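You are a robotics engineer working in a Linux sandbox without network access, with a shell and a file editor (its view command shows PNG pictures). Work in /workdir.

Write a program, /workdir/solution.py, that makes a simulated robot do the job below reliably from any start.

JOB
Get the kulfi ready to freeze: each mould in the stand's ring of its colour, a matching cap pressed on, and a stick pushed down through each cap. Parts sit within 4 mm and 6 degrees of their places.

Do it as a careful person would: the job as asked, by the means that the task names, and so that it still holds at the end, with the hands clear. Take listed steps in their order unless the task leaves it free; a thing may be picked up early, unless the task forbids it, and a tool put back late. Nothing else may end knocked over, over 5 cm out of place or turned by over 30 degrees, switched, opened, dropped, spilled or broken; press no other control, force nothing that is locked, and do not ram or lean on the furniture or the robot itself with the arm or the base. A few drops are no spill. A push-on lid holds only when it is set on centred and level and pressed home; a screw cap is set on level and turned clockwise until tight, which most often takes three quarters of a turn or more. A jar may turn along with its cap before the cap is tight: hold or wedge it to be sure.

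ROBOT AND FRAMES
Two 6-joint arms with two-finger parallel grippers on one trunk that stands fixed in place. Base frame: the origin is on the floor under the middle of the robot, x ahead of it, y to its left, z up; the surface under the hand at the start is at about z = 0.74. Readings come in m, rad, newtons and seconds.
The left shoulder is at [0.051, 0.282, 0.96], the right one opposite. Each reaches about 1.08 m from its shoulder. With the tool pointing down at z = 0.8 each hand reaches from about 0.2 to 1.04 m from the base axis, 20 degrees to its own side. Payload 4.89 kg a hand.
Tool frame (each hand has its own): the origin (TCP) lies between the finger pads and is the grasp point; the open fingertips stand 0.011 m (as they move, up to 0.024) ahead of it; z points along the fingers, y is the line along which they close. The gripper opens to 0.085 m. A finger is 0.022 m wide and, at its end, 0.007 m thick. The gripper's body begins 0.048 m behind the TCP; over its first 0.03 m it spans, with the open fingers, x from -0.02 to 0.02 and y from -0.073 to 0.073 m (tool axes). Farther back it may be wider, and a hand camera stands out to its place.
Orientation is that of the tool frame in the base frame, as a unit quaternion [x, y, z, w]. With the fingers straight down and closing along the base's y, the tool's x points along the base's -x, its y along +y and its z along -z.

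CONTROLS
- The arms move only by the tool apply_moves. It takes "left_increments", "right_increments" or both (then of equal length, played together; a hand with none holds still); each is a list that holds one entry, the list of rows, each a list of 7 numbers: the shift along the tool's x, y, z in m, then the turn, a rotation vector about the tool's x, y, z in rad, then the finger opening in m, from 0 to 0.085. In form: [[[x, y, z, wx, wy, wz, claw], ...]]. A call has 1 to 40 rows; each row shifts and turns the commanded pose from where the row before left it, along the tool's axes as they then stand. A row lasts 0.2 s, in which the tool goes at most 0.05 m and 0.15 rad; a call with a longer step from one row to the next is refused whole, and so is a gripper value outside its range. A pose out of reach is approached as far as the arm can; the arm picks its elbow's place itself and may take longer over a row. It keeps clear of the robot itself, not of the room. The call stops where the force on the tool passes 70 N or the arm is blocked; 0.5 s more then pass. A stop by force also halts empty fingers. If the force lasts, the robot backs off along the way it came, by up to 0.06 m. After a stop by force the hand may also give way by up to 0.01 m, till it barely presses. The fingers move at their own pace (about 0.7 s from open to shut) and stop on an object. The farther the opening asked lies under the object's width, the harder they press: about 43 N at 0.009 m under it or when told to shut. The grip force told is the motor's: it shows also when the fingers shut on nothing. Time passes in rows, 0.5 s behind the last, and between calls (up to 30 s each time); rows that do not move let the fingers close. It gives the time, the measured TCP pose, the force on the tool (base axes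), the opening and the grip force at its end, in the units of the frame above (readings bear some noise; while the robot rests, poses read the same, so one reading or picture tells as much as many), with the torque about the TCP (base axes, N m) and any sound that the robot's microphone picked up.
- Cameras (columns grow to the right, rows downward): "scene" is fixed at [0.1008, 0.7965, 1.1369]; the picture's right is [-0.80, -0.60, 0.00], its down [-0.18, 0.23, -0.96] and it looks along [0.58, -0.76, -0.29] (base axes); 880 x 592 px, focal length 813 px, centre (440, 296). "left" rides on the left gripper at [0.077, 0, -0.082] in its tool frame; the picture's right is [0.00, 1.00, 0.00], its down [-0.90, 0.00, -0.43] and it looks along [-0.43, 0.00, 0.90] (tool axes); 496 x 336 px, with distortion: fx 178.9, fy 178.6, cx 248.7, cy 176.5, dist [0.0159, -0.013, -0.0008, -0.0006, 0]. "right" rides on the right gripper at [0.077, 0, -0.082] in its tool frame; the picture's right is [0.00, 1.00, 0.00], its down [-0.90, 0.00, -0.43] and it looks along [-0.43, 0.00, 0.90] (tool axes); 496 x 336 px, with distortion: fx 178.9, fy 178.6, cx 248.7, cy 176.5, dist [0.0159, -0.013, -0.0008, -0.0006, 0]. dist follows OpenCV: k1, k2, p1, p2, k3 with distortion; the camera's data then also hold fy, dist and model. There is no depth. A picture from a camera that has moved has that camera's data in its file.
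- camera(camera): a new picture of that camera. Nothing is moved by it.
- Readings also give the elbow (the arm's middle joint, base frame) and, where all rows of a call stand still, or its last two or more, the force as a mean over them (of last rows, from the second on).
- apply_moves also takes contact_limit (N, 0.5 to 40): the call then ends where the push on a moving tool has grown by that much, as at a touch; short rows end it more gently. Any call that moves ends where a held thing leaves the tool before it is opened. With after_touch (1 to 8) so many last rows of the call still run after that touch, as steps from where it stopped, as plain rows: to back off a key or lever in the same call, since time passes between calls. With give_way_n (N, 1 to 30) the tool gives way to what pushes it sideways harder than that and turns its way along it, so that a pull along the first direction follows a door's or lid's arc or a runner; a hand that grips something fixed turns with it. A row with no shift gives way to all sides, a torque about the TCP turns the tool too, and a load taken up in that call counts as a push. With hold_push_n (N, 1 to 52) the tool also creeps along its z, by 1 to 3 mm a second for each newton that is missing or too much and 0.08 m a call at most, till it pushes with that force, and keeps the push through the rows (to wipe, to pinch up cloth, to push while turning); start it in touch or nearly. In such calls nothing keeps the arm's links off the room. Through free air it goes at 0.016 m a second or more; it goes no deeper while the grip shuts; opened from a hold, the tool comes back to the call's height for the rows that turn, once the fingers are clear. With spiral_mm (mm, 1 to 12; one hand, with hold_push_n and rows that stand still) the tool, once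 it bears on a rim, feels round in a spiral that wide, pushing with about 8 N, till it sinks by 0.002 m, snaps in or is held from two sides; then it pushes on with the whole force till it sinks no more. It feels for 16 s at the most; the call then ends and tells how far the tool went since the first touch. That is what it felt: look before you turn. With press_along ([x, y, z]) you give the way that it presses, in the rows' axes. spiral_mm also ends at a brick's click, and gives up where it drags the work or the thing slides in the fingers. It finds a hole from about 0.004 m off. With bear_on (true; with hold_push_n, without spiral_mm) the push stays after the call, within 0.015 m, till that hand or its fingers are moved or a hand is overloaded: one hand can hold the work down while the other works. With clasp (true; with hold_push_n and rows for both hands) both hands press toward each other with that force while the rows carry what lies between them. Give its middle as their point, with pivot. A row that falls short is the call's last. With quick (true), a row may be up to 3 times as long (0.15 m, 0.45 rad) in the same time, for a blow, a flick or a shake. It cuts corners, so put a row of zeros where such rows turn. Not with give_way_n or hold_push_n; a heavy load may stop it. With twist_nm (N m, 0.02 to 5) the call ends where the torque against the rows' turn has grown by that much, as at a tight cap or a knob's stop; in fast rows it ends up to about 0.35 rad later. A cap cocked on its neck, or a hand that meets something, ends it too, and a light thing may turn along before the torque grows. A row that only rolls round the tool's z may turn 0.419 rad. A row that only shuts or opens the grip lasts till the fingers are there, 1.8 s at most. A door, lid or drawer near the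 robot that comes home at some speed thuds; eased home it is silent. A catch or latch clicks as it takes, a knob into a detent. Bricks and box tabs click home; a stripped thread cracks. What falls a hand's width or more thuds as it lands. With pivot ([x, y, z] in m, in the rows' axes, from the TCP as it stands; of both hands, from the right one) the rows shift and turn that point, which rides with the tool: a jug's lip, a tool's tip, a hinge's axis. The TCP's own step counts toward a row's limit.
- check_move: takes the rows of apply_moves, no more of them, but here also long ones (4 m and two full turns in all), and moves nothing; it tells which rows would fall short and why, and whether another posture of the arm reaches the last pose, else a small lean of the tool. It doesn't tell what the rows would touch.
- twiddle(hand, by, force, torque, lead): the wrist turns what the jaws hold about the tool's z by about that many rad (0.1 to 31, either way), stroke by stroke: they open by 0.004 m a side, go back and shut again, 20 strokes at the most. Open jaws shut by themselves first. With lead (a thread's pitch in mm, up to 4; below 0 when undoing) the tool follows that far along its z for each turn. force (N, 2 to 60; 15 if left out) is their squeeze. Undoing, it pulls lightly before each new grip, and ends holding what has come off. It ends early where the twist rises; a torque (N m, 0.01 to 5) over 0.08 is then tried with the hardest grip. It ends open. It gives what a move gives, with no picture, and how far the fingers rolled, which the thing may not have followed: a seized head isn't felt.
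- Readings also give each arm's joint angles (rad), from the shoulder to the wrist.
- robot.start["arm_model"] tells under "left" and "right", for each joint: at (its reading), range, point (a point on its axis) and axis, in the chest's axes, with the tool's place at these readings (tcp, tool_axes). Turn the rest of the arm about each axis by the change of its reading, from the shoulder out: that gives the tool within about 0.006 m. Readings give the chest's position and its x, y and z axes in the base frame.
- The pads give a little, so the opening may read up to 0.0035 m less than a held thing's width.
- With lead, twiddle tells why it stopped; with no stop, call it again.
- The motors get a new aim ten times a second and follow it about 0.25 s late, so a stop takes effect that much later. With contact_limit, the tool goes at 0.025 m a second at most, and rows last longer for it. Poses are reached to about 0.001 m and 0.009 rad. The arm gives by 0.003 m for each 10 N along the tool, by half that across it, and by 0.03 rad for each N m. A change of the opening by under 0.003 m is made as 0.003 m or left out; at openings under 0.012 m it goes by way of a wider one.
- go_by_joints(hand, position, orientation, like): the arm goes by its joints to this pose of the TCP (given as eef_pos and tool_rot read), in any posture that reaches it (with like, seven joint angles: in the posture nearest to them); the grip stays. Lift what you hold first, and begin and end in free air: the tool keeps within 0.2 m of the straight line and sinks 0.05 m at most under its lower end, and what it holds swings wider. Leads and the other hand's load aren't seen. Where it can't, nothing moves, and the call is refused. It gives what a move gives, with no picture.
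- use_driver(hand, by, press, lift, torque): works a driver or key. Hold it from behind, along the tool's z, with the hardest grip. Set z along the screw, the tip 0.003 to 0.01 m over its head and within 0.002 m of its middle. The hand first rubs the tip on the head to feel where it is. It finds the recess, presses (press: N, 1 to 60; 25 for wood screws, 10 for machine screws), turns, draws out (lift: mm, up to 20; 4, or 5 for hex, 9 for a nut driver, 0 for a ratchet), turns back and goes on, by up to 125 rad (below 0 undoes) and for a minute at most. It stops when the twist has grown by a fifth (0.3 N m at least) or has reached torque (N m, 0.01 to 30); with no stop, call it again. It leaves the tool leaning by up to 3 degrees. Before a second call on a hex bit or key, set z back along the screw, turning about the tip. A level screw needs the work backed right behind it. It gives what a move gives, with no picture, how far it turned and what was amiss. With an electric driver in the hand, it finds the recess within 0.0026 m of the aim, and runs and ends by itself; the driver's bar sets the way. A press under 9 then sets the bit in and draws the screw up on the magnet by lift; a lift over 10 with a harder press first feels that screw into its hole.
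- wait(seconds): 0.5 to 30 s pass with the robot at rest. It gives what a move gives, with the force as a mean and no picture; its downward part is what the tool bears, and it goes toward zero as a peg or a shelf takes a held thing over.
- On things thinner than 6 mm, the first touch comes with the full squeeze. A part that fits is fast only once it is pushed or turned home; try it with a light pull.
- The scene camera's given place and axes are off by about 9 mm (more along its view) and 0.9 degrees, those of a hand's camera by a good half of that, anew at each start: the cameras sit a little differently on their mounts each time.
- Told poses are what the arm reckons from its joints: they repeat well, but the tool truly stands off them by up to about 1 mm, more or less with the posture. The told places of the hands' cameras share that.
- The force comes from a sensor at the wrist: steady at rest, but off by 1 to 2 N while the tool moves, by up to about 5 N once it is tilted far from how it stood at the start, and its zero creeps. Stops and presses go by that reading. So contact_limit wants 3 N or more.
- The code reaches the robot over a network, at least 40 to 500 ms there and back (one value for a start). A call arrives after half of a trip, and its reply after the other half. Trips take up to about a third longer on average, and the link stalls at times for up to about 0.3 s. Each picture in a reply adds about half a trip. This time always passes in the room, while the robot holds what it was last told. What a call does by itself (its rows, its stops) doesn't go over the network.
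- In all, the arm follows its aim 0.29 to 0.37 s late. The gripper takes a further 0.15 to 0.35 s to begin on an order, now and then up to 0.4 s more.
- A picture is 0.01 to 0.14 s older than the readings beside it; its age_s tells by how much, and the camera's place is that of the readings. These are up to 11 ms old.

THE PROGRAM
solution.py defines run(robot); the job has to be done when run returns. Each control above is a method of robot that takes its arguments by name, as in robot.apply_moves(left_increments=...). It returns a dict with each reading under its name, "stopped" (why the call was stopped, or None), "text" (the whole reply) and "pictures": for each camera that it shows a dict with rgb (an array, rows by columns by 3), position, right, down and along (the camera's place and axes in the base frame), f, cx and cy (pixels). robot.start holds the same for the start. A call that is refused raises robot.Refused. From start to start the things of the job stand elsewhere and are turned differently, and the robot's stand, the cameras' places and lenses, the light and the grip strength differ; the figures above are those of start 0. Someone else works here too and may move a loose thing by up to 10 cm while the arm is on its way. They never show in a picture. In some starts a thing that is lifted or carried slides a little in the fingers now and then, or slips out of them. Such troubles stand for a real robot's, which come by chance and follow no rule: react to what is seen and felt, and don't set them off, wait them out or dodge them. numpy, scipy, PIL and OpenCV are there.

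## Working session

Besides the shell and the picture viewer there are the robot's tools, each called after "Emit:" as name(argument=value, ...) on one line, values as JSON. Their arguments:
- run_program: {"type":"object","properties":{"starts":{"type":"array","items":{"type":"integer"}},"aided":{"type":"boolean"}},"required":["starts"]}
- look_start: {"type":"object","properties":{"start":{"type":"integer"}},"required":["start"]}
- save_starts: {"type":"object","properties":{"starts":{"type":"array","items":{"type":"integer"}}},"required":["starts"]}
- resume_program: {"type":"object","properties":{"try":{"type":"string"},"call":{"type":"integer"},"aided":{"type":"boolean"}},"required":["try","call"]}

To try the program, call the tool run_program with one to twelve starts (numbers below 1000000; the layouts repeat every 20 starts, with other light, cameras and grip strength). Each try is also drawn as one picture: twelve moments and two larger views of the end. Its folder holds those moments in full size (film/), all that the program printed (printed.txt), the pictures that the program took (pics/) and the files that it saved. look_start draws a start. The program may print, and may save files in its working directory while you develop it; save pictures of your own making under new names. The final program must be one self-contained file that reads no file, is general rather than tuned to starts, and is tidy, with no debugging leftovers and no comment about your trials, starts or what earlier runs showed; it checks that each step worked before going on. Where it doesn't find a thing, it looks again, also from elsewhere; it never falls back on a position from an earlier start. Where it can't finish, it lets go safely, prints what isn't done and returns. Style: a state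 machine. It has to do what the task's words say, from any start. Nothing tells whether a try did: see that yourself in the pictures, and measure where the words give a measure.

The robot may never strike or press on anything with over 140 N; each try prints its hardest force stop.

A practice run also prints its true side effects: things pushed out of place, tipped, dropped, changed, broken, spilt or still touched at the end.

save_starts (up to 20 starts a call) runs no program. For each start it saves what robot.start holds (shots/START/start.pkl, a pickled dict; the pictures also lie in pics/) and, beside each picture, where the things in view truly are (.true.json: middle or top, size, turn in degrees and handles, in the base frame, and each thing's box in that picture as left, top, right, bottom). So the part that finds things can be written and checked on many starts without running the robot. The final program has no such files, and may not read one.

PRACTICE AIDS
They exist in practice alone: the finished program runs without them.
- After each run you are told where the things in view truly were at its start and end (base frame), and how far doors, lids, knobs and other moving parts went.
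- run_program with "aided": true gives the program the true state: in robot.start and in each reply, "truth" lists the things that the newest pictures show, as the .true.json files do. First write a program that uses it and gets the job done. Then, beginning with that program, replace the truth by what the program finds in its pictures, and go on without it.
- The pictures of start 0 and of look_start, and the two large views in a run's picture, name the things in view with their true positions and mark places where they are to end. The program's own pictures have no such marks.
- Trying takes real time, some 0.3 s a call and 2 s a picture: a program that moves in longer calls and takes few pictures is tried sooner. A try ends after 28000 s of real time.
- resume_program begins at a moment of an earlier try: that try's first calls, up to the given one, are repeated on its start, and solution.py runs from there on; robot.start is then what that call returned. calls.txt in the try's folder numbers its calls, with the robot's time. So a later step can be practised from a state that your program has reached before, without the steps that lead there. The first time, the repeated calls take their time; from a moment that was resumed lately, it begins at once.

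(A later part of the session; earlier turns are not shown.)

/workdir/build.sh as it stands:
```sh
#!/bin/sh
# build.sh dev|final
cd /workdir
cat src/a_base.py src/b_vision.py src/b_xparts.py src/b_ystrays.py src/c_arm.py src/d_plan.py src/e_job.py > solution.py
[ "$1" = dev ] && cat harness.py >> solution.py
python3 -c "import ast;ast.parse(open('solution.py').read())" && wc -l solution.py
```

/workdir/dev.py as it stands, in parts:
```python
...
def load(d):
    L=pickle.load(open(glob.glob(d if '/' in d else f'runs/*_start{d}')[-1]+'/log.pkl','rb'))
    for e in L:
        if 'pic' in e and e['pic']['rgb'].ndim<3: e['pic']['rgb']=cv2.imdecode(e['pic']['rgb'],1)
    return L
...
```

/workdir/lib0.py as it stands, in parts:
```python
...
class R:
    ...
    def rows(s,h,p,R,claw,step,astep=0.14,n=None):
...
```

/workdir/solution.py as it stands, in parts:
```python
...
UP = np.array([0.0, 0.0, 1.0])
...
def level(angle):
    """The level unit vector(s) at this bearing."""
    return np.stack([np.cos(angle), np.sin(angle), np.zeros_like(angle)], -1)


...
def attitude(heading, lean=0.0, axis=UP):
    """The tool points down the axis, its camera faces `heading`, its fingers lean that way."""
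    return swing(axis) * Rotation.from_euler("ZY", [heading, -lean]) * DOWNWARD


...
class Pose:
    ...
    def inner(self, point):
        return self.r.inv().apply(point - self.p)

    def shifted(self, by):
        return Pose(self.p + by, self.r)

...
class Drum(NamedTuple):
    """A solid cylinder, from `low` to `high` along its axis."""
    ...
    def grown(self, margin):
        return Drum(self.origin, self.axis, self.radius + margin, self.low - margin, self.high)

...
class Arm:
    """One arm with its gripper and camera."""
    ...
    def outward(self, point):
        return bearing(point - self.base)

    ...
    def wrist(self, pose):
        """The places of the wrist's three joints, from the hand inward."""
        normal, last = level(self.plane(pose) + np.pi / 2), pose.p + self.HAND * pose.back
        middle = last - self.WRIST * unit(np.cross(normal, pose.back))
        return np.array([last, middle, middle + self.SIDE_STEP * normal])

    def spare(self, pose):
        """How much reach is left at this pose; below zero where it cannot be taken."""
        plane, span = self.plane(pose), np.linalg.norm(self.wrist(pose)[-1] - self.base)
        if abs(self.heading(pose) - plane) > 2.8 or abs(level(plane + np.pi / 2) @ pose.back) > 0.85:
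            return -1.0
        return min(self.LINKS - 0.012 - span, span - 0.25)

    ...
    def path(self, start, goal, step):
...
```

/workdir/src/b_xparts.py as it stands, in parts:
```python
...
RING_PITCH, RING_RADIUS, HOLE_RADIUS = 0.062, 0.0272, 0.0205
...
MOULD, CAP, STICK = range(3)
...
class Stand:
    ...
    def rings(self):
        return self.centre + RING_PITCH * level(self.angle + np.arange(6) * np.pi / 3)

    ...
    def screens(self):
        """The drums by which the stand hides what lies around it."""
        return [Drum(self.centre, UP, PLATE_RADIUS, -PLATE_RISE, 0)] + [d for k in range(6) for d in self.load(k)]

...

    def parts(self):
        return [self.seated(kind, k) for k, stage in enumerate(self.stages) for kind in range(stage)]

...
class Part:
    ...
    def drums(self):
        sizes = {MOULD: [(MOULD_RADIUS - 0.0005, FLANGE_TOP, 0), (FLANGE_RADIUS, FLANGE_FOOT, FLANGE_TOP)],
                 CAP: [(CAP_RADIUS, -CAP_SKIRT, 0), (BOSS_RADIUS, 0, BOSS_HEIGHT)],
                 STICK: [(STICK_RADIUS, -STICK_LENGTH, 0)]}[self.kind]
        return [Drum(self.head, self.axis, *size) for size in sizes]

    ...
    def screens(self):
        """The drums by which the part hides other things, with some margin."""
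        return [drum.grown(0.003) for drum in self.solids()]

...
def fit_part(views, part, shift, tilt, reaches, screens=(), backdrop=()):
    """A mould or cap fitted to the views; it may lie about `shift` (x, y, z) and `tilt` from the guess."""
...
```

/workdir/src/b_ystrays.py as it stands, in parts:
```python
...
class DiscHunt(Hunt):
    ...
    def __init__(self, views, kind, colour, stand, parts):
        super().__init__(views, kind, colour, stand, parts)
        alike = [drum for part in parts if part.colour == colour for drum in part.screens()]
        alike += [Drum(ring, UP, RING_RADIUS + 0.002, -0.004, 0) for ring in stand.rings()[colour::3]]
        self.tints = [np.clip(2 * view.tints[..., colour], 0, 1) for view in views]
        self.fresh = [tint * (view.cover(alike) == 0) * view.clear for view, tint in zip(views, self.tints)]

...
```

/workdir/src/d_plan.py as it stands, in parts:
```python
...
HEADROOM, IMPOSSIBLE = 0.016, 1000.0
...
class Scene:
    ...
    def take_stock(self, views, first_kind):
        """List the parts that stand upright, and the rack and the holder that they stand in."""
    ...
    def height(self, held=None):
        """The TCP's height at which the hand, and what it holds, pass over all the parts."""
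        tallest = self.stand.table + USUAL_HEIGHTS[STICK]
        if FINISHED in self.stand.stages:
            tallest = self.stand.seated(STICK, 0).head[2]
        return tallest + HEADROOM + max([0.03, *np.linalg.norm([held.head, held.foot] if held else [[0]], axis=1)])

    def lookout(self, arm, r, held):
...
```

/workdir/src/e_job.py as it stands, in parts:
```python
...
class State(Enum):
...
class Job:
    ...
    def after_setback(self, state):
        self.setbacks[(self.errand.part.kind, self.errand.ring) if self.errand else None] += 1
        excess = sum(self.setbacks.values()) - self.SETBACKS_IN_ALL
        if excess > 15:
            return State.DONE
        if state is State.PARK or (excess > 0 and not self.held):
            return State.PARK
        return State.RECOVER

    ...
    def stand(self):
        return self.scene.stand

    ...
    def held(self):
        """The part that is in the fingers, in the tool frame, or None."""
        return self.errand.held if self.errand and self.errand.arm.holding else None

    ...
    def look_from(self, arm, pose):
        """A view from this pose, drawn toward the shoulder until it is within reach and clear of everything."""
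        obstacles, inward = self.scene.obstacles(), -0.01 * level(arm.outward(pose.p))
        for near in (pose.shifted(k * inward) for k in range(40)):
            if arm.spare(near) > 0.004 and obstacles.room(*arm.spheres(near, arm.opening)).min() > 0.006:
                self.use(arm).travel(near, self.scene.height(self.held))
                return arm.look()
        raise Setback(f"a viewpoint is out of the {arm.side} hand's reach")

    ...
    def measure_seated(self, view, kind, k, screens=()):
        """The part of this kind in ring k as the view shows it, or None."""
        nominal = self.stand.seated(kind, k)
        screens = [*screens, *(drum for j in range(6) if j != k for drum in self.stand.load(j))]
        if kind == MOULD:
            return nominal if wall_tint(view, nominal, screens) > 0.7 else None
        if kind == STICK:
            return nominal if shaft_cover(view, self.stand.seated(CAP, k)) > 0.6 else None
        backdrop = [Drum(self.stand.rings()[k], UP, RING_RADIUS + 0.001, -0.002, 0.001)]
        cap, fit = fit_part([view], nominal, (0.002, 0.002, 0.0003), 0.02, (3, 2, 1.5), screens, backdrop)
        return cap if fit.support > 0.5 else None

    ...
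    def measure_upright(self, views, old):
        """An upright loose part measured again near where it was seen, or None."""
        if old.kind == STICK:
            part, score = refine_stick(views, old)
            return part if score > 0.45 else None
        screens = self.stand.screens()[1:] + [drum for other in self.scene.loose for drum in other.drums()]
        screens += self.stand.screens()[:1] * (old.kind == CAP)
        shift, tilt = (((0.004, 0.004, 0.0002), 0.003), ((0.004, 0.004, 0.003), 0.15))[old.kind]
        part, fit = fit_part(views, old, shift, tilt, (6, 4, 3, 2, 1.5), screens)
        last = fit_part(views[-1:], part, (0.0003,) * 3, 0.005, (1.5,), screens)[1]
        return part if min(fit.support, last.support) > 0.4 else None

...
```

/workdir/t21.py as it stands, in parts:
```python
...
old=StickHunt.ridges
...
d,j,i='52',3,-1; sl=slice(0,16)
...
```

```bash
            if fit.support < 0.3:
                raise Setback(f"the held {part.name} is not to be seen")
        self.errand.held = part.held_at(view.tool)
        return part

    # ---------------------------------------------------------- handling

    def lower(self, clearance, overshoot):
        """Lower the held part to its goal; how far above it the part met something."""
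        arm, held, goal = self.errand.arm, self.errand.held, self.errand.goal
        arm.travel(goal.at_height(self.scene.height(held)), self.scene.height(held))
        if not arm.feel(goal.shifted((clearance + 0.008) * UP), 5):
            goal = arm.trimmed(goal, held.foot)
            if not (arm.feel(goal.shifted((clearance + 0.002) * UP), 5) or arm.feel(goal.shifted(-overshoot * UP), 4)):
                raise Setback(f"the {held.name} met nothing where its place should be")
        return self.short_by()

    def short_by(self):
        return self.errand.arm.pose.p[2] - self.errand.goal.p[2]

    def gauge_stick(self):
        """Touch the cap's face with the stick to learn how far it hangs out of the fingers."""
        errand, arm = self.errand, self.errand.arm
        beside = arm.aim.shifted(0.012 * UP + arm.aim.r.apply([0.0, 0.015, 0.0]))
        arm.move(arm.aim.shifted(0.012 * UP), beside, step=0.01)
        if arm.feel(beside.shifted(-0.028 * UP), 4):
            stick = errand.held.carried_to(arm.pose)
            slid = stick.foot[2] - self.stand.seated(CAP, errand.ring).head[2]
            errand.held = stick.placed(stick.head - slid * stick.axis, stick.axis).held_at(arm.pose)

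    def poke_round(self):
        """Try for the cap's hole with the stick at points around the goal; whether the stick went in."""
        arm, mouth = self.errand.arm, self.errand.goal.shifted((STICK_LENGTH - STICK_PROUD) * UP)
        for offset in np.concatenate([0.002 * level(np.arange(6) * np.pi / 3), 0.004 * level(np.arange(10) * np.pi / 5)]):
            above = mouth.shifted(offset + 0.006 * UP)
            arm.move(arm.aim.at_height(above.p[2]), above, step=0.01)
            if not arm.feel(above.shifted(-0.022 * UP), 4):
                return True
        return False

    def let_go(self):
        """Open the fingers and take the hand off the part."""
        arm, hold = self.errand.arm, self.errand.hold
        arm.grip(hold.wide)
        self.errand.held = None
        if arm.aim.p[2] < self.scene.height():
            off = arm.aim.shifted(0.035 * hold.aslant * arm.aim.back)
            arm.move(off, off.at_height(max(self.scene.height(), off.p[2] + 0.02)), step=0.015)

    # ---------------------------------------------------------- the states

    def locate(self):
        for x, y in ((0.62, 0.2), (0.7, 0.45), (0.7, -0.05), (0.5, 0.3), (0.6, -0.3)):
            view = self.overview(self.arms[int(y < 0)], np.array([x, y, self.stand.table]), 0.2)
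            found = find_stand(view, self.stand, 0.01 if self.uncalibrated else 0.0002)
            if found:
                self.scene.stand = found.moved([*found.centre[:2], self.stand.centre[2], found.angle])
                if self.uncalibrated:
                    return State.CALIBRATE
                return State.CHECK if self.errand and self.errand.tries else State.SURVEY
        raise Setback("no stand found")

    def calibrate(self):
        arm, centre = self.uncalibrated[0], self.stand.centre
        outward = arm.outward(centre)
        for base_lean in np.arange(0, 0.8, 0.1):
            poses = []
            for spin, lean, roll, rise in ((0, 0, 0, 0.125), (1.4, 0, 0, 0.125), (1.4, 0, 0.3, 0.125),
                                           (0, 0.45, 0, 0.11), (-1.4, 0, -0.3, 0.125), (-1.4, 0, 0, 0.125),
                                           (0, 0, 0, 0.185)):
                tilt = Rotation.from_rotvec(-(base_lean + lean) * level(outward + np.pi / 2))
                axis = (tilt * Rotation.from_rotvec(roll * level(outward))).apply(UP)
                poses.append(arm.viewpoint(centre, attitude(outward + spin, 0.0, axis), centre[2] + rise))
            if min(arm.spare(pose) for pose in poses) > 0.005:
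                break
        stand = solve_mount(arm, [self.look_from(arm, pose) for pose in poses], self.stand)
        if stand is None:
            raise Setback(f"the {arm.side} camera's views of the stand disagree")
        self.scene.stand = stand
        self.uncalibrated.remove(arm)
        return State.CALIBRATE if self.uncalibrated else State.SURVEY

    def survey(self):
        """Look over the table for the parts that stand upright."""
        self.surveys = self.surveys + 1 if self.surveyed == self.kind else 0
        self.errand, self.surveyed = None, self.kind
        self.views = self.tour(((0.05, 0, 0.4), (0.13, 0, 0.14), (0.13, 1, 0.14), (0.05, 1, 0.4)))
        self.scene.card = find_card(self.views, self.stand)
        self.scene.take_stock(self.views, self.kind)
        return State.SEARCH if self.kind == STICK or self.missing() else State.CHOOSE

    def search(self):
        """Look straight down on the table, too, and gather leads to the parts that are still missing."""
        self.views += self.tour(((-0.12, 1, -0.3), (0.1, 1, -0.3), (0.1, 0, -0.3), (-0.12, 0, -0.3)))
        self.scene.take_stock(self.views, self.kind)
        leads = []
        for colour in self.missing():
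            hunt = self.scene.hunt(self.views, self.kind, colour)
            found = hunt.find(self.stand.centre[:2] - [0.36, 0.6], self.stand.centre[:2] + [0.3, 0.55])
            leads += [(rating - 0.15 * sum(apart(old.p, part.middle) < 0.07 for old in self.scene.failed_grasps), part)
                      for rating, part in found[:4] if rating > hunt.LEAD]
        self.leads = [part for _, part in sorted(leads, key=lambda lead: -lead[0])]
        return State.STUDY

    def study(self):
        """Follow up the next lead with close views."""
        self.leads = [lead for lead in self.leads if lead.colour in self.missing()]
        if not self.leads:
            return State.CHOOSE
        lead = self.leads.pop(0)
        arm = self.arm_for(lead.middle)
        views = [self.look_from(arm, arm.viewpoint(lead.middle, attitude(arm.outward(lead.middle) + turn, lean), self.scene.height()))
                 for turn, lean in ((-1.6, 0.45), (-0.5, 0.45), (0.5, 0.45), (1.6, 0.45), (0.0, -0.1), (0.0, -0.6))]
        hunt = self.scene.hunt(views, lead.kind, lead.colour)
        for rating, part in hunt.find(lead.middle[:2] - 0.09, lead.middle[:2] + 0.09)[:1]:
            if rating > hunt.PROOF:
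                self.scene.enter(self.measure_fallen_cap(views, part, lead) if part.kind == CAP else part)
        return State.STUDY

    def choose(self):
        self.errand = None
        self.abandoned |= {k for k in self.waiting() if self.setbacks[self.kind, k] >= self.SETBACKS_PER_STEP}
        if self.kind == FINISHED:
            return State.INSPECT
        if self.surveyed != self.kind:
            return State.SURVEY
        self.errand = self.planner.next_errand(self.kind, self.waiting(), self.out, self.setbacks)
        if self.errand:
            self.setbacks[self.kind, self.errand.ring] += self.errand.relay
            return State.GRASP if self.errand.part.fallen else State.EXAMINE
        if self.surveys < self.SURVEYS_IN_VAIN:
            return State.LOCATE
        self.abandoned |= set(self.waiting())
        return State.CHOOSE

    def examine(self):
        """Measure an upright part from close by, just before it is taken."""
        errand, arm, old, scene = self.errand, self.use(self.errand.arm), self.errand.part, self.scene
        arm.opening = errand.hold.wide
        if old.kind == STICK:
            views = [self.look_from(arm, arm.viewpoint(old.head - 0.03 * UP, attitude(turn, 0.6), scene.height()))
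                     for turn in (-0.6, 0.6)]
        else:
            hover = errand.hold.pose(old, errand.heading).shifted(0.02 * old.axis + 0.025 * UP)
            above = hover.at_height(max(scene.height(), hover.p[2] + 0.03))
            beside = max((above.shifted(side * level(errand.heading + np.pi / 2)) for side in (-0.09, 0.09)), key=arm.spare)
            views = [self.look_from(arm, beside)]
            arm.move(above)
            if arm.feel(hover, 6):
                raise Setback(f"the hand met something on its way to the {old.name}")
            views.append(arm.look())
        scene.loose = scene.others(old)
        part = self.measure_upright(views, old)
        if part is None or (part.kind == CAP and bore_shade(views, part) < bore_shade(views, part.reversed())):
            scene.phantoms.append(old)
            raise Setback(f"the {old.name} does not stand where it was seen")
        scene.loose.append(errand.part := part)
        cost = self.planner.cost(arm, part, errand.hold, errand.heading, scene.obstacles(part))
        if cost > min(self.planner.best_take(arm, part, errand.hold)[0] + 1.5, IMPOSSIBLE - 1):
            self.setbacks[part.kind, errand.ring] += 1
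            return State.CHOOSE
        return State.GRASP

    def grasp(self):
        errand, arm, part, hold = self.errand, self.use(self.errand.arm), self.errand.part, self.errand.hold
        far, near, goal = hold.approach(part, errand.heading)
        way, arm.opening = unit(goal.p - near.p), hold.wide
        height = max(far.p[2], self.scene.height() * (part.fallen or part.kind == STICK))
        arm.travel(far.at_height(height), height)
        self.scene.failed_grasps.append(goal)
        if arm.feel(far, 6) or arm.feel(near, 6):
            raise Setback(f"the hand met something on its way to the {part.name}")
        touched = arm.feel(arm.trimmed(goal, np.zeros(3)).shifted(hold.probe * way), 4)
        short = (goal.p - arm.pose.p) @ way
        if short > hold.slack or (part.kind == CAP and hold.probe and short < -hold.slack):
            raise Setback(f"the fingers did not come down round the {part.name} as expected")
        held = part.held_at(arm.pose.shifted(short * way * bool(touched and hold.probe)))
        if touched:
            arm.send([arm.aim.shifted(-0.0012 * way)] * 2)
        arm.grip(hold.shut)
        if not arm.holding:
            raise Setback(f"the fingers did not close on the {part.name}")
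        lifted = arm.aim.shifted(0.003 * UP + self.scene.way_out(part) if part.tilt > 0.7 else 0.02 * part.axis)
        if part.fallen and (arm.feel(lifted, 8) or arm.feel(lifted := lifted.shifted(0.08 * UP), 10)):
            raise Setback(f"the {part.name} is caught on something")
        self.scene.failed_grasps.pop()
        self.scene.loose = self.scene.others(part)
        errand.held = held.placed(held.head * [1, 0, 1], unit(held.axis * [1, 0, 1]))
        arm.move(lifted, lifted.at_height(max(self.scene.height(errand.held), lifted.p[2])), step=0.015)
        return State.SET_DOWN if errand.relay else State.CARRY

    def carry(self):
        """Bring the part over the stand, and measure both in one view."""
        errand, arm, kind = self.errand, self.errand.arm, self.errand.part.kind
        errand.tries += 1
        heading = None

        def viewpoint():
            nonlocal heading
            for k in [errand.ring] + [k for k in self.waiting() if errand.part.colour in (None, k % 3)]:
                cost, heading = self.planner.best_put(arm, kind, k, errand.hold, 0.006)
                if cost < IMPOSSIBLE:
                    errand.ring = k
                    return self.scene.lookout(arm, attitude(heading, errand.hold.lean), errand.held)
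            errand.tries = self.TRIES_PER_ERRAND
            raise Setback(f"the ring is no longer within the {arm.side} hand's reach")

        view = self.view_stand(arm, viewpoint)
        if not self.held:
            raise Setback(f"the {errand.part.name} is no longer in the hand")
        part, place = self.measure_held(view), self.stand.seated(kind, errand.ring)
        if kind == STICK and (cap := self.measure_seated(view, CAP, errand.ring, part.screens())):
            place = place.placed(np.array([*cap.head[:2], place.head[2]]), UP)
        errand.aim_at(place, heading)
        return (State.SEAT_MOULD, State.PRESS_CAP, State.PUSH_STICK)[kind]

    def seat_mould(self):
        if not -0.006 < self.lower(0.02, 0.008) < 0.012:
            raise Setback(f"the {self.errand.part.name} did not come to rest in its ring")
        self.errand.home = True
        self.let_go()
        return State.CHECK

    def press_cap(self):
        errand, arm = self.errand, self.errand.arm
        arm.snapped = False
        if self.lower(CAP_SKIRT, 0.005) > 0.006:
            arm.spiral(4)
        if self.short_by() > 0.006:
            raise Setback(f"the {errand.part.name} did not go over its mould's rim")
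        touch = arm.aim
        for depth in (0.008, 0.012, 0.016, 0.020, 0.023):
            if not arm.snapped:
                arm.send(arm.path(arm.aim, touch.shifted(-depth * UP), 0.002) + [touch.shifted(-depth * UP)] * 2)
        arm.send(arm.path(arm.aim, touch.shifted(-0.001 * UP), 0.004))
        if not arm.snapped:
            raise Setback(f"the {errand.part.name} did not snap home")
        errand.home = True
        self.let_go()
        return State.CHECK

    def push_stick(self):
        errand, arm, stroke = self.errand, self.errand.arm, STICK_LENGTH - STICK_PROUD
        if self.lower(stroke, 0.012) > stroke - 0.016:
            if errand.tries in (1, 4):
                self.gauge_stick()
            if errand.tries in (1, 4) or not self.poke_round():
                raise Setback("the stick missed the hole in the cap")
        if self.short_by() > 0.003:
            arm.feel(arm.aim.at_height(errand.goal.p[2] - 0.012), 8)
        if self.short_by() > 0.03:
            raise Setback("the stick did not go down through the cap")
        errand.home = True
        self.let_go()
        return State.CHECK

    def check(self):
        """See whether the part is in its ring, be it put there or dropped."""
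        errand, kind, k = self.errand, self.errand.part.kind, self.errand.ring
        errand.tries = 0
        part = self.sight_seated(errand.arm, kind, k)
        if part is None:
            print(f"check: the {errand.part.name} is not seen in its ring")
            self.setbacks[kind, k] += 1
            return State.SURVEY
        if kind == CAP and not errand.home:
            self.scene.loose.append(part)
        else:
            self.stand.stages[k] += 1
            self.surveys = 0
        return State.CHOOSE

    def set_down(self):
        """Lay the held part on a free spot, or else put it back where it came from."""
        errand, arm, part = self.errand, self.errand.arm, self.errand.part
        errand.tries = max(errand.tries, self.TRIES_PER_ERRAND) + 1
        cost, heading, place = self.planner.best_rest(arm, part, errand.hold)
        if cost >= IMPOSSIBLE:
            heading, place = errand.heading, part
        errand.aim_at(place, heading)
        arm.travel(errand.goal.at_height(self.scene.height(errand.held)), self.scene.height(errand.held))
        arm.feel(errand.goal.shifted(-0.014 * UP), 4)
        if not self.held:
            raise Setback(f"the {part.name} is no longer in the hand")
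        self.let_go()
        self.errand, self.leads = None, [place] * place.fallen
        self.scene.loose += [place] * (not place.fallen)
        return State.STUDY

    def recover(self):
        errand = self.errand
        if self.held and errand.tries < self.TRIES_PER_ERRAND + 2:
            errand.arm.move(errand.arm.aim.at_height(max(self.scene.height(self.held), errand.arm.aim.p[2])), step=0.015)
            return State.SET_DOWN if errand.relay or errand.tries >= self.TRIES_PER_ERRAND else State.CARRY
        if self.held:
            errand.arm.feel(errand.arm.aim.at_height(self.stand.table), 4)
        if errand:
            self.let_go()
        return State.LOCATE

    def inspect(self):
        """Look at each finished ring once more; one that shows no stick is taken up again."""
        arm = self.arm_for(self.stand.centre)
        for k, stage in enumerate(self.stand.stages):
            if stage == FINISHED and not self.sight_seated(arm, STICK, k):
                self.stand.stages[k] = CAPPED
                self.setbacks[STICK, k] += self.SETBACKS_PER_STEP // 2
        return State.PARK if self.kind == FINISHED else State.SURVEY

    def park(self):
        self.use(None)
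        return State.DONE


def run(robot):
    Job(robot).run()
E
python3 - <<'E'
def sub(f,a,b):
    s=open(f).read(); assert s.count(a)>=1,(f,a); open(f,'w').write(s.replace(a,b,1))
sub('src/e_job.py','        scene.loose.append(errand.part := part)\n','        errand.part = part\n        scene.loose.append(part)\n')
sub('src/c_arm.py','''        if not self.send(self.path(self.aim, goal, max(0.003, np.linalg.norm(way) / 38)), contact_limit=limit):
''','''        length = np.linalg.norm(way)
        if length < 1e-6 or not self.send(self.path(self.aim, goal, max(0.003, length / 38)), contact_limit=limit):
''')
sub('build.sh','src/d_job.py','src/d_plan.py src/e_job.py')
sub('dev.py',"open('/workdir/src/d_job.py').read()","open('/workdir/src/d_plan.py').read()+open('/workdir/src/e_job.py').read()")
E
./build.sh final; python3 -c "import solution"; python3 -m pyflakes solution.py 2>&1 | head
```

```text
1779 solution.py
python3.13: No module named pyflakes
```

```bash
cd /workdir && cat > ed.py <<'E'
def sub(f,a,b):
    f='/workdir/'+f; s=open(f).read(); assert s.count(a)==1,(f,s.count(a),a); open(f,'w').write(s.replace(a,b))
E
python3 - <<'E'
from ed import sub
sub('src/d_plan.py','''        return tallest + HEADROOM + max([0.03, *np.linalg.norm([held.head, held.foot] if held else [[0]], axis=1)])
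''','''        return tallest + HEADROOM + max(0.03, np.linalg.norm([held.head, held.foot], axis=1).max() if held else 0.0)
''')
sub('src/b_xparts.py','''    def parts(self):''','''    def backdrop(self, colour):
        """Drums that cover the rings of this colour."""
        return [Drum(ring, UP, RING_RADIUS + 0.001, -0.002, 0.001) for ring in self.rings()[colour::3]]

    def parts(self):''')
sub('src/b_ystrays.py','''        alike = [drum for part in parts if part.colour == colour for drum in part.screens()]
        alike += [Drum(ring, UP, RING_RADIUS + 0.002, -0.004, 0) for ring in stand.rings()[colour::3]]
''','''        alike = [drum for part in parts if part.colour == colour for drum in part.screens()]
        alike += [drum.grown(0.001) for drum in stand.backdrop(colour)]
''')
f='src/e_job.py'
sub(f,'''        backdrop = [Drum(self.stand.rings()[k], UP, RING_RADIUS + 0.001, -0.002, 0.001)]
        cap, fit = fit_part([view], nominal, (0.002, 0.002, 0.0003), 0.02, (3, 2, 1.5), screens, backdrop)
''','''        cap, fit = fit_part([view], nominal, (0.002, 0.002, 0.0003), 0.02, (3, 2, 1.5), screens, self.stand.backdrop(k % 3))
''')
sub(f,'''        screens = self.stand.screens()[1:] + [drum for other in self.scene.loose for drum in other.drums()]
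        screens += self.stand.screens()[:1] * (old.kind == CAP)
        shift, tilt = (((0.004, 0.004, 0.0002), 0.003), ((0.004, 0.004, 0.003), 0.15))[old.kind]
        part, fit = fit_part(views, old, shift, tilt, (6, 4, 3, 2, 1.5), screens)
        last = fit_part(views[-1:], part, (0.0003,) * 3, 0.005, (1.5,), screens)[1]
''','''        screens = self.stand.screens() + [drum for other in self.scene.loose for drum in other.drums()]
        backdrop = self.stand.backdrop(old.colour)
        shift, tilt = (((0.004, 0.004, 0.0002), 0.003), ((0.004, 0.004, 0.003), 0.15))[old.kind]
        part, fit = fit_part(views, old, shift, tilt, (6, 4, 3, 2, 1.5), screens, backdrop)
        last = fit_part(views[-1:], part, (0.0003,) * 3, 0.005, (1.5,), screens, backdrop)[1]
''')
sub(f,'''        if kind == CAP and not errand.home:
            self.scene.loose.append(part)
        else:
            self.stand.stages[k] += 1
            self.surveys = 0
''','''        if errand.home or kind == STICK:
            self.stand.stages[k] += 1
            self.surveys = 0
        else:
            self.scene.loose.append(part)
''')
sub(f,'''        self.scene.take_stock(self.views, self.kind)
        leads = []
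''','''        self.scene.take_stock(self.views, self.kind)
        self.scene.phantoms, leads = [], []
''')
sub(f,'''            scene.phantoms.append(old)
''','')
sub(f,'''        self.setbacks[(self.errand.part.kind, self.errand.ring) if self.errand else None] += 1
''','''        self.setbacks[(self.errand.part.kind, self.errand.ring) if self.errand else None] += 1
        if state in (State.EXAMINE, State.GRASP) and not self.errand.held:
            self.scene.phantoms.append(self.errand.part)
''')
sub(f,'''        """A view from this pose, drawn toward the shoulder until it is within reach and clear of everything."""
        obstacles, inward = self.scene.obstacles(), -0.01 * level(arm.outward(pose.p))
        for near in (pose.shifted(k * inward) for k in range(40)):
''','''        """A view from this pose, shifted toward or away from the shoulder until it is within reach and clear."""
        obstacles, inward = self.scene.obstacles(), -0.01 * level(arm.outward(pose.p))
        for near in (pose.shifted(k * inward) for k in sorted(range(-25, 40), key=abs)):
''')
E
./build.sh final; cat >> solution.py <<'E'

import pickle
def run(robot):
    rng=np.random.default_rng(0); out=[]
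    for side in ('left','right'):
        arm=Arm(robot,side); n=0
        while n<350:
            p=rng.uniform([0.22,-0.45,0.76],[0.6,0.55,1.0]); lean=rng.uniform(0,1.0); b=rng.uniform(-np.pi,np.pi)
            pose=Pose(p,attitude(arm.outward(p)+rng.uniform(-2,2),0,np.array([np.sin(lean)*np.cos(b),np.sin(lean)*np.sin(b),np.cos(lean)])))
            if arm.spare(pose)<0.004 or (arm.wrist(pose)[:,0].min()>0.3 and rng.random()<0.8): continue
            n+=1; rows=[]; last=arm.aim
            P=arm.path(arm.aim,pose,0.04); P=[P[int(i)] for i in np.unique(np.linspace(0,len(P)-1,8).round())]
            for q in P:
                rows.append([*last.inner(q.p).tolist(),*(last.r.inv()*q.r).as_rotvec().tolist(),0.05]); last=q
            try: r=robot.check_move(**{side+'_increments':[rows]})
            except robot.Refused as e: r={'text':'REFUSED '+str(e)}
            out.append((side,p,pose.r.as_quat(),arm.wrist(pose),arm.spare(pose),len(rows),r.get('text')))
    pickle.dump(out,open('reach.pkl','wb'))
E
```

```text
1783 solution.py
```

Emit:
run_program(starts=[0], aided=true)

```text
start 0: the program ran to its end; ended at 96 s after 700 calls; force stops 0; side effects: none; picture: runs/014_start0/film.png
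truly, at the start (base frame, m): round kulfi stand middle [0.58, 0.134, 0.79], turned -89.0 degrees; green kulfi mould middle [0.542, 0.46, 0.795], turned -90.0 degrees; kulfi stick middle [0.69, -0.05, 0.81], turned -90.0 degrees; orange kulfi mould middle [0.627, 0.385, 0.795], turned -90.0 degrees; kulfi stick middle [0.69, -0.086, 0.81], turned -90.0 degrees; pink kulfi mould middle [0.542, 0.31, 0.795], turned -90.0 degrees; kulfi stick middle [0.69, -0.122, 0.81], turned -90.0 degrees; green kulfi mould middle [0.542, 0.385, 0.795], turned -90.0 degrees; kulfi stick middle [0.69, -0.158, 0.81], turned -90.0 degrees; orange kulfi mould middle [0.627, 0.31, 0.795], turned -90.0 degrees; kulfi stick middle [0.69, -0.194, 0.81], turned -90.0 degrees; pink kulfi mould middle [0.627, 0.46, 0.795], turned -90.0 degrees; kulfi stick middle [0.69, -0.23, 0.81], turned -90.0 degrees; green kulfi cap middle [0.514, -0.248, 0.758], turned 156.0 degrees; orange kulfi cap middle [0.589, -0.01, 0.756], turned 72.0 degrees; pink kulfi cap middle [0.527, -0.14, 0.758], turned 90.0 degrees
truly, at the end (base frame, m): round kulfi stand middle [0.58, 0.134, 0.79], turned -89.0 degrees; green kulfi mould middle [0.542, 0.46, 0.795], turned -90.0 degrees; kulfi stick middle [0.69, -0.05, 0.81], turned -90.0 degrees; orange kulfi mould middle [0.627, 0.385, 0.795], turned -90.0 degrees; kulfi stick middle [0.69, -0.086, 0.81], turned -90.0 degrees; pink kulfi mould middle [0.542, 0.31, 0.795], turned -90.0 degrees; kulfi stick middle [0.69, -0.122, 0.81], turned -90.0 degrees; green kulfi mould middle [0.542, 0.385, 0.795], turned -90.0 degrees; kulfi stick middle [0.69, -0.158, 0.81], turned -90.0 degrees; orange kulfi mould middle [0.627, 0.31, 0.795], turned -90.0 degrees;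 kulfi stick middle [0.69, -0.194, 0.81], turned -90.0 degrees; pink kulfi mould middle [0.627, 0.46, 0.795], turned -90.0 degrees; kulfi stick middle [0.69, -0.23, 0.81], turned -90.0 degrees; green kulfi cap middle [0.514, -0.248, 0.758], turned 156.0 degrees; orange kulfi cap middle [0.589, -0.01, 0.756], turned 72.0 degrees; pink kulfi cap middle [0.527, -0.14, 0.758], turned 90.0 degrees
```

```bash
cd /workdir && python3 - <<'E'
import pickle,numpy as np,re
from collections import Counter
np.set_printoptions(precision=3,suppress=True,linewidth=200)
R=pickle.load(open('runs/014_start0/reach.pkl','rb'))
C=Counter(re.sub(r'[-\d.]+','#',r[-1])[:230] for r in R)
for k,v in C.most_common(12): print(v,k)
bad=[r for r in R if 'short' in r[-1] and 'No row' not in r[-1]]
print(R[0][-1])
E
```

```text
654 every row is in reach
16 left hand would fall short: row # (row #: the arm would meet the other arm; short by # m and # rad; no clear posture reaches the last pose from here; it does with the tool turned by [#, #, #] rad about the base axes)
14 right hand would fall short: row # (row #: the arm would meet the other arm; short by # m and # rad; no clear posture reaches the last pose from here; it does with the tool turned by [#, #, #] rad about the base axes)
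6 left hand would fall short: row # (row #: the arm would meet the robot's body; short by # m and # rad; no clear posture reaches the last pose from here; it does with the tool turned by [#, #, #] rad about the base axes)
3 left hand would fall short: row #, # (row #: the arm would meet the other arm; short by # m and # rad; no clear posture reaches the last pose from here)
2 left hand would fall short: row #, # (row #: the arm would meet the other arm; short by # m and # rad; no clear posture reaches the last pose from here; it does with the tool turned by [#, #, #] rad about the base axes)
1 right hand would fall short: row #, # (row #: the arm would meet the other arm; short by # m and # rad; no clear posture reaches the last pose from here; it does with the tool turned by [#, #, #] rad about the base axes)
1 right hand would fall short: row # (row #: the arm would meet the robot's body; short by # m and # rad; no clear posture reaches the last pose from here)
1 right hand would fall short: row # (row #: the arm would meet the robot's body; short by # m and # rad; no clear posture reaches the last pose from here; it does with the tool turned by [#, #, #] rad about the base axes)
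1 right hand would fall short: row #, # (row #: the arm would meet the other arm; short by # m and # rad; no clear posture reaches the last pose from here)
1 right hand would fall short: row # (row #: the arm would meet the other arm; short by # m and # rad; another posture of the arm reaches the last pose)
every row is in reach
```

```bash
cd /workdir && python3 - <<'E'
import pickle,numpy as np,re
np.set_printoptions(precision=3,suppress=True,linewidth=200)
R=pickle.load(open('runs/014_start0/reach.pkl','rb'))
for r in R:
    if 'body' in r[-1]: print(r[0],r[1],r[3].ravel(),round(r[4],3),r[-1][22:100])
ok=[r for r in R if 'every' in r[-1]]
print(np.percentile([r[3][:,0].min() for r in ok],[0,5,25,50]))
print('other')
for r in R:
    if 'other arm' in r[-1]: print(r[0],r[1],r[3].ravel(),r[-1][22:34])
E
```

```text
left [ 0.297 -0.076  0.762] [0.193 0.085 0.91  0.151 0.13  0.831 0.247 0.221 0.831] 0.052 hort: row 8 (row 8: the arm would meet the robot's body; short by 0.033 m and 
left [0.239 0.373 0.993] [0.22  0.397 1.233 0.152 0.323 1.235 0.054 0.414 1.235] 0.025 hort: row 8 (row 8: the arm would meet the robot's body; short by 0.027 m and 
left [0.231 0.518 0.914] [0.209 0.694 1.078 0.205 0.626 1.151 0.073 0.634 1.151] 0.037 hort: row 8 (row 8: the arm would meet the robot's body; short by 0.057 m and 
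left [0.231 0.385 0.991] [0.21  0.375 1.232 0.135 0.309 1.222 0.048 0.409 1.222] 0.013 hort: row 8 (row 8: the arm would meet the robot's body; short by 0.016 m and 
left [0.225 0.472 0.994] [0.2   0.499 1.233 0.192 0.399 1.243 0.059 0.411 1.243] 0.033 hort: row 8 (row 8: the arm would meet the robot's body; short by 0.067 m and 
left [ 0.317 -0.017  0.782] [0.184 0.112 0.937 0.138 0.157 0.861 0.231 0.251 0.861] 0.01 hort: row 8 (row 8: the arm would meet the robot's body; short by 0.003 m and 
right [ 0.226 -0.15   0.766] [ 0.115 -0.033  0.946  0.131 -0.111  1.006  0.001 -0.139  1.006] 0.041 short: row 8 (row 8: the arm would meet the robot's body; short by 0.039 m and
right [0.32  0.163 0.782] [ 0.184  0.035  0.937  0.186 -0.043  0.874  0.053 -0.045  0.874] 0.135 short: row 8 (row 8: the arm would meet the robot's body; short by 0.003 m and
[-0.023  0.093  0.183  0.25 ]
other
left [ 0.277 -0.328  0.778] [ 0.215 -0.434  0.987  0.184 -0.346  1.023  0.31  -0.303  1.023] hort: row 8 
left [ 0.223 -0.267  0.861] [ 0.157 -0.328  1.086  0.127 -0.234  1.103  0.254 -0.194  1.103] hort: row 7,
left [ 0.225 -0.338  0.799] [ 0.142 -0.345  1.026  0.114 -0.249  1.018  0.242 -0.212  1.018] hort: row 8 
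left [ 0.228 -0.214  0.969] [ 0.152 -0.18   1.196  0.117 -0.089  1.171  0.241 -0.041  1.171] hort: row 8 
left [ 0.23  -0.21   0.994] [ 0.218 -0.225  1.235  0.175 -0.135  1.239  0.295 -0.078  1.239] hort: row 8 
left [ 0.273 -0.369  0.87 ] [ 0.199 -0.37   1.101  0.166 -0.277  1.091  0.291 -0.232  1.091] hort: row 8 
left [ 0.277 -0.325  0.85 ] [ 0.22  -0.327  1.085  0.183 -0.234  1.076  0.306 -0.184  1.076] hort: row 8 
left [ 0.274 -0.256  0.764] [ 0.121 -0.247  0.951  0.093 -0.154  0.923  0.22  -0.116  0.923] hort: row 7,
left [ 0.232 -0.232  0.932] [ 0.205 -0.231  1.172  0.164 -0.14   1.167  0.286 -0.086  1.167] hort: row 8 
left [ 0.289 -0.293  0.912] [ 0.17  -0.381  1.103  0.141 -0.289  1.128  0.268 -0.249  1.128] hort: row 8 
left [ 0.332 -0.083  0.868] [ 0.155 -0.181  1.001  0.119 -0.09   1.02   0.243 -0.041  1.02 ] hort: row 8 
left [ 0.33  -0.429  0.936] [ 0.174 -0.307  1.074  0.153 -0.247  0.997  0.278 -0.203  0.997] hort: row 8 
left [ 0.225 -0.348  0.896] [ 0.241 -0.416  1.128  0.206 -0.326  1.156  0.33  -0.278  1.156] hort: row 8 
left [ 0.271 -0.12   0.781] [ 0.198 -0.221  0.989  0.159 -0.133  1.018  0.281 -0.08   1.018] hort: row 8 
left [ 0.237 -0.248  0.939] [ 0.045 -0.29   1.081  0.029 -0.192  1.088  0.16  -0.169  1.088] hort: row 7,
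left [ 0.238 -0.353  0.914] [ 0.249 -0.362  1.156  0.209 -0.27   1.161  0.332 -0.218  1.161] hort: row 8 
left [ 0.239 -0.43   0.881] [ 0.221 -0.334  1.102  0.186 -0.249  1.063  0.31  -0.2    1.063] hort: row 8 
left [ 0.28  -0.221  0.764] [ 0.101 -0.275  0.917  0.076 -0.178  0.922  0.205 -0.145  0.922] hort: row 7,
left [ 0.235 -0.307  0.833] [ 0.226 -0.299  1.075  0.187 -0.207  1.07   0.309 -0.154  1.07 ] hort: row 8 
left [ 0.259 -0.427  0.9  ] [ 0.173 -0.29   1.079  0.147 -0.219  1.013  0.273 -0.174  1.013] hort: row 8 
left [ 0.302 -0.383  0.884] [ 0.133 -0.424  1.053  0.109 -0.327  1.052  0.238 -0.295  1.052] hort: row 7,
right [0.234 0.313 0.853] [ 0.064  0.219  0.997  0.082  0.128  0.961 -0.048  0.101  0.961] short: row 8
right [0.232 0.456 0.916] [0.192 0.327 1.116 0.192 0.243 1.062 0.059 0.242 1.062] short: row 8
right [0.473 0.189 0.892] [0.625 0.18  1.081 0.573 0.103 1.118 0.463 0.177 1.118] short: row 8
right [0.243 0.215 0.863] [0.164 0.326 1.063 0.167 0.239 1.112 0.034 0.233 1.112] short: row 8
right [0.275 0.107 0.986] [0.193 0.217 1.185 0.193 0.129 1.233 0.06  0.129 1.233] short: row 8
right [0.325 0.4   0.872] [0.158 0.426 1.045 0.162 0.328 1.063 0.029 0.322 1.063] short: row 8
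right [0.303 0.498 0.898] [0.13  0.439 1.057 0.137 0.344 1.029 0.004 0.334 1.029] short: row 7
right [0.338 0.354 0.826] [0.211 0.396 1.028 0.209 0.298 1.047 0.076 0.301 1.047] short: row 8
right [0.597 0.055 0.86 ] [0.625 0.15  1.081 0.572 0.075 1.12  0.464 0.151 1.12 ] short: row 8
right [0.355 0.158 0.939] [0.188 0.245 1.09  0.189 0.159 1.141 0.056 0.158 1.141] short: row 8
right [0.227 0.201 0.989] [0.218 0.208 1.231 0.214 0.108 1.234 0.081 0.113 1.234] short: row 8
right [0.586 0.03  0.93 ] [0.635 0.184 1.11  0.592 0.121 1.175 0.482 0.197 1.175] short: row 8
right [0.329 0.351 0.874] [0.204 0.408 1.074 0.203 0.312 1.101 0.07  0.314 1.101] short: row 8
right [0.238 0.319 0.985] [ 0.117  0.404  1.177  0.125  0.315  1.221 -0.007  0.303  1.221] short: row 7
right [0.229 0.295 0.922] [0.193 0.384 1.144 0.193 0.291 1.181 0.06  0.291 1.181] short: row 8
right [0.538 0.301 0.987] [0.502 0.293 1.226 0.464 0.201 1.217 0.341 0.253 1.217] short: row 8
right [0.324 0.446 0.911] [0.145 0.386 1.063 0.15  0.291 1.032 0.018 0.283 1.032] short: row 8
```

```bash
cd /workdir && python3 - <<'E'
import pickle,numpy as np,re
np.set_printoptions(precision=3,suppress=True,linewidth=200)
R=pickle.load(open('runs/014_start0/reach.pkl','rb'))
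def d(r):
    s=1 if r[0]=='left' else -1; w=r[3]
    y=(s*w[:,1]).clip(0); span=np.linalg.norm(w[2]-[0.051,s*.282,.96])
    return np.hypot(w[:,0],y),span
R=[r for r in R if r[1][0]<0.45]
for th in ((0.19,.19,.12),(0.2,.2,.14),(.215,.215,.14),(.215,.215,.17),(.225,.225,.2)):
    ok=np.array([(d(r)[0]>th).all() and d(r)[1]>0.3 for r in R]); good=np.array(['every' in r[-1] for r in R])
    print(th,'good kept',(ok&good).sum(),'of',good.sum(),'bad kept',(ok&~good).sum(),[(r[0][0],r[1]) for r,o,g in zip(R,ok,good) if o and not g])
E
```

```text
(0.19, 0.19, 0.12) good kept 327 of 488 bad kept 5 [('l', array([0.239, 0.373, 0.993])), ('l', array([ 0.225, -0.348,  0.896])), ('l', array([0.231, 0.518, 0.914])), ('l', array([ 0.238, -0.353,  0.914])), ('l', array([0.225, 0.472, 0.994]))]
(0.2, 0.2, 0.14) good kept 311 of 488 bad kept 5 [('l', array([0.239, 0.373, 0.993])), ('l', array([ 0.225, -0.348,  0.896])), ('l', array([0.231, 0.518, 0.914])), ('l', array([ 0.238, -0.353,  0.914])), ('l', array([0.225, 0.472, 0.994]))]
(0.215, 0.215, 0.14) good kept 301 of 488 bad kept 3 [('l', array([0.239, 0.373, 0.993])), ('l', array([0.231, 0.518, 0.914])), ('l', array([0.225, 0.472, 0.994]))]
(0.215, 0.215, 0.17) good kept 275 of 488 bad kept 3 [('l', array([0.239, 0.373, 0.993])), ('l', array([0.231, 0.518, 0.914])), ('l', array([0.225, 0.472, 0.994]))]
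(0.225, 0.225, 0.2) good kept 241 of 488 bad kept 3 [('l', array([0.239, 0.373, 0.993])), ('l', array([0.231, 0.518, 0.914])), ('l', array([0.225, 0.472, 0.994]))]
```

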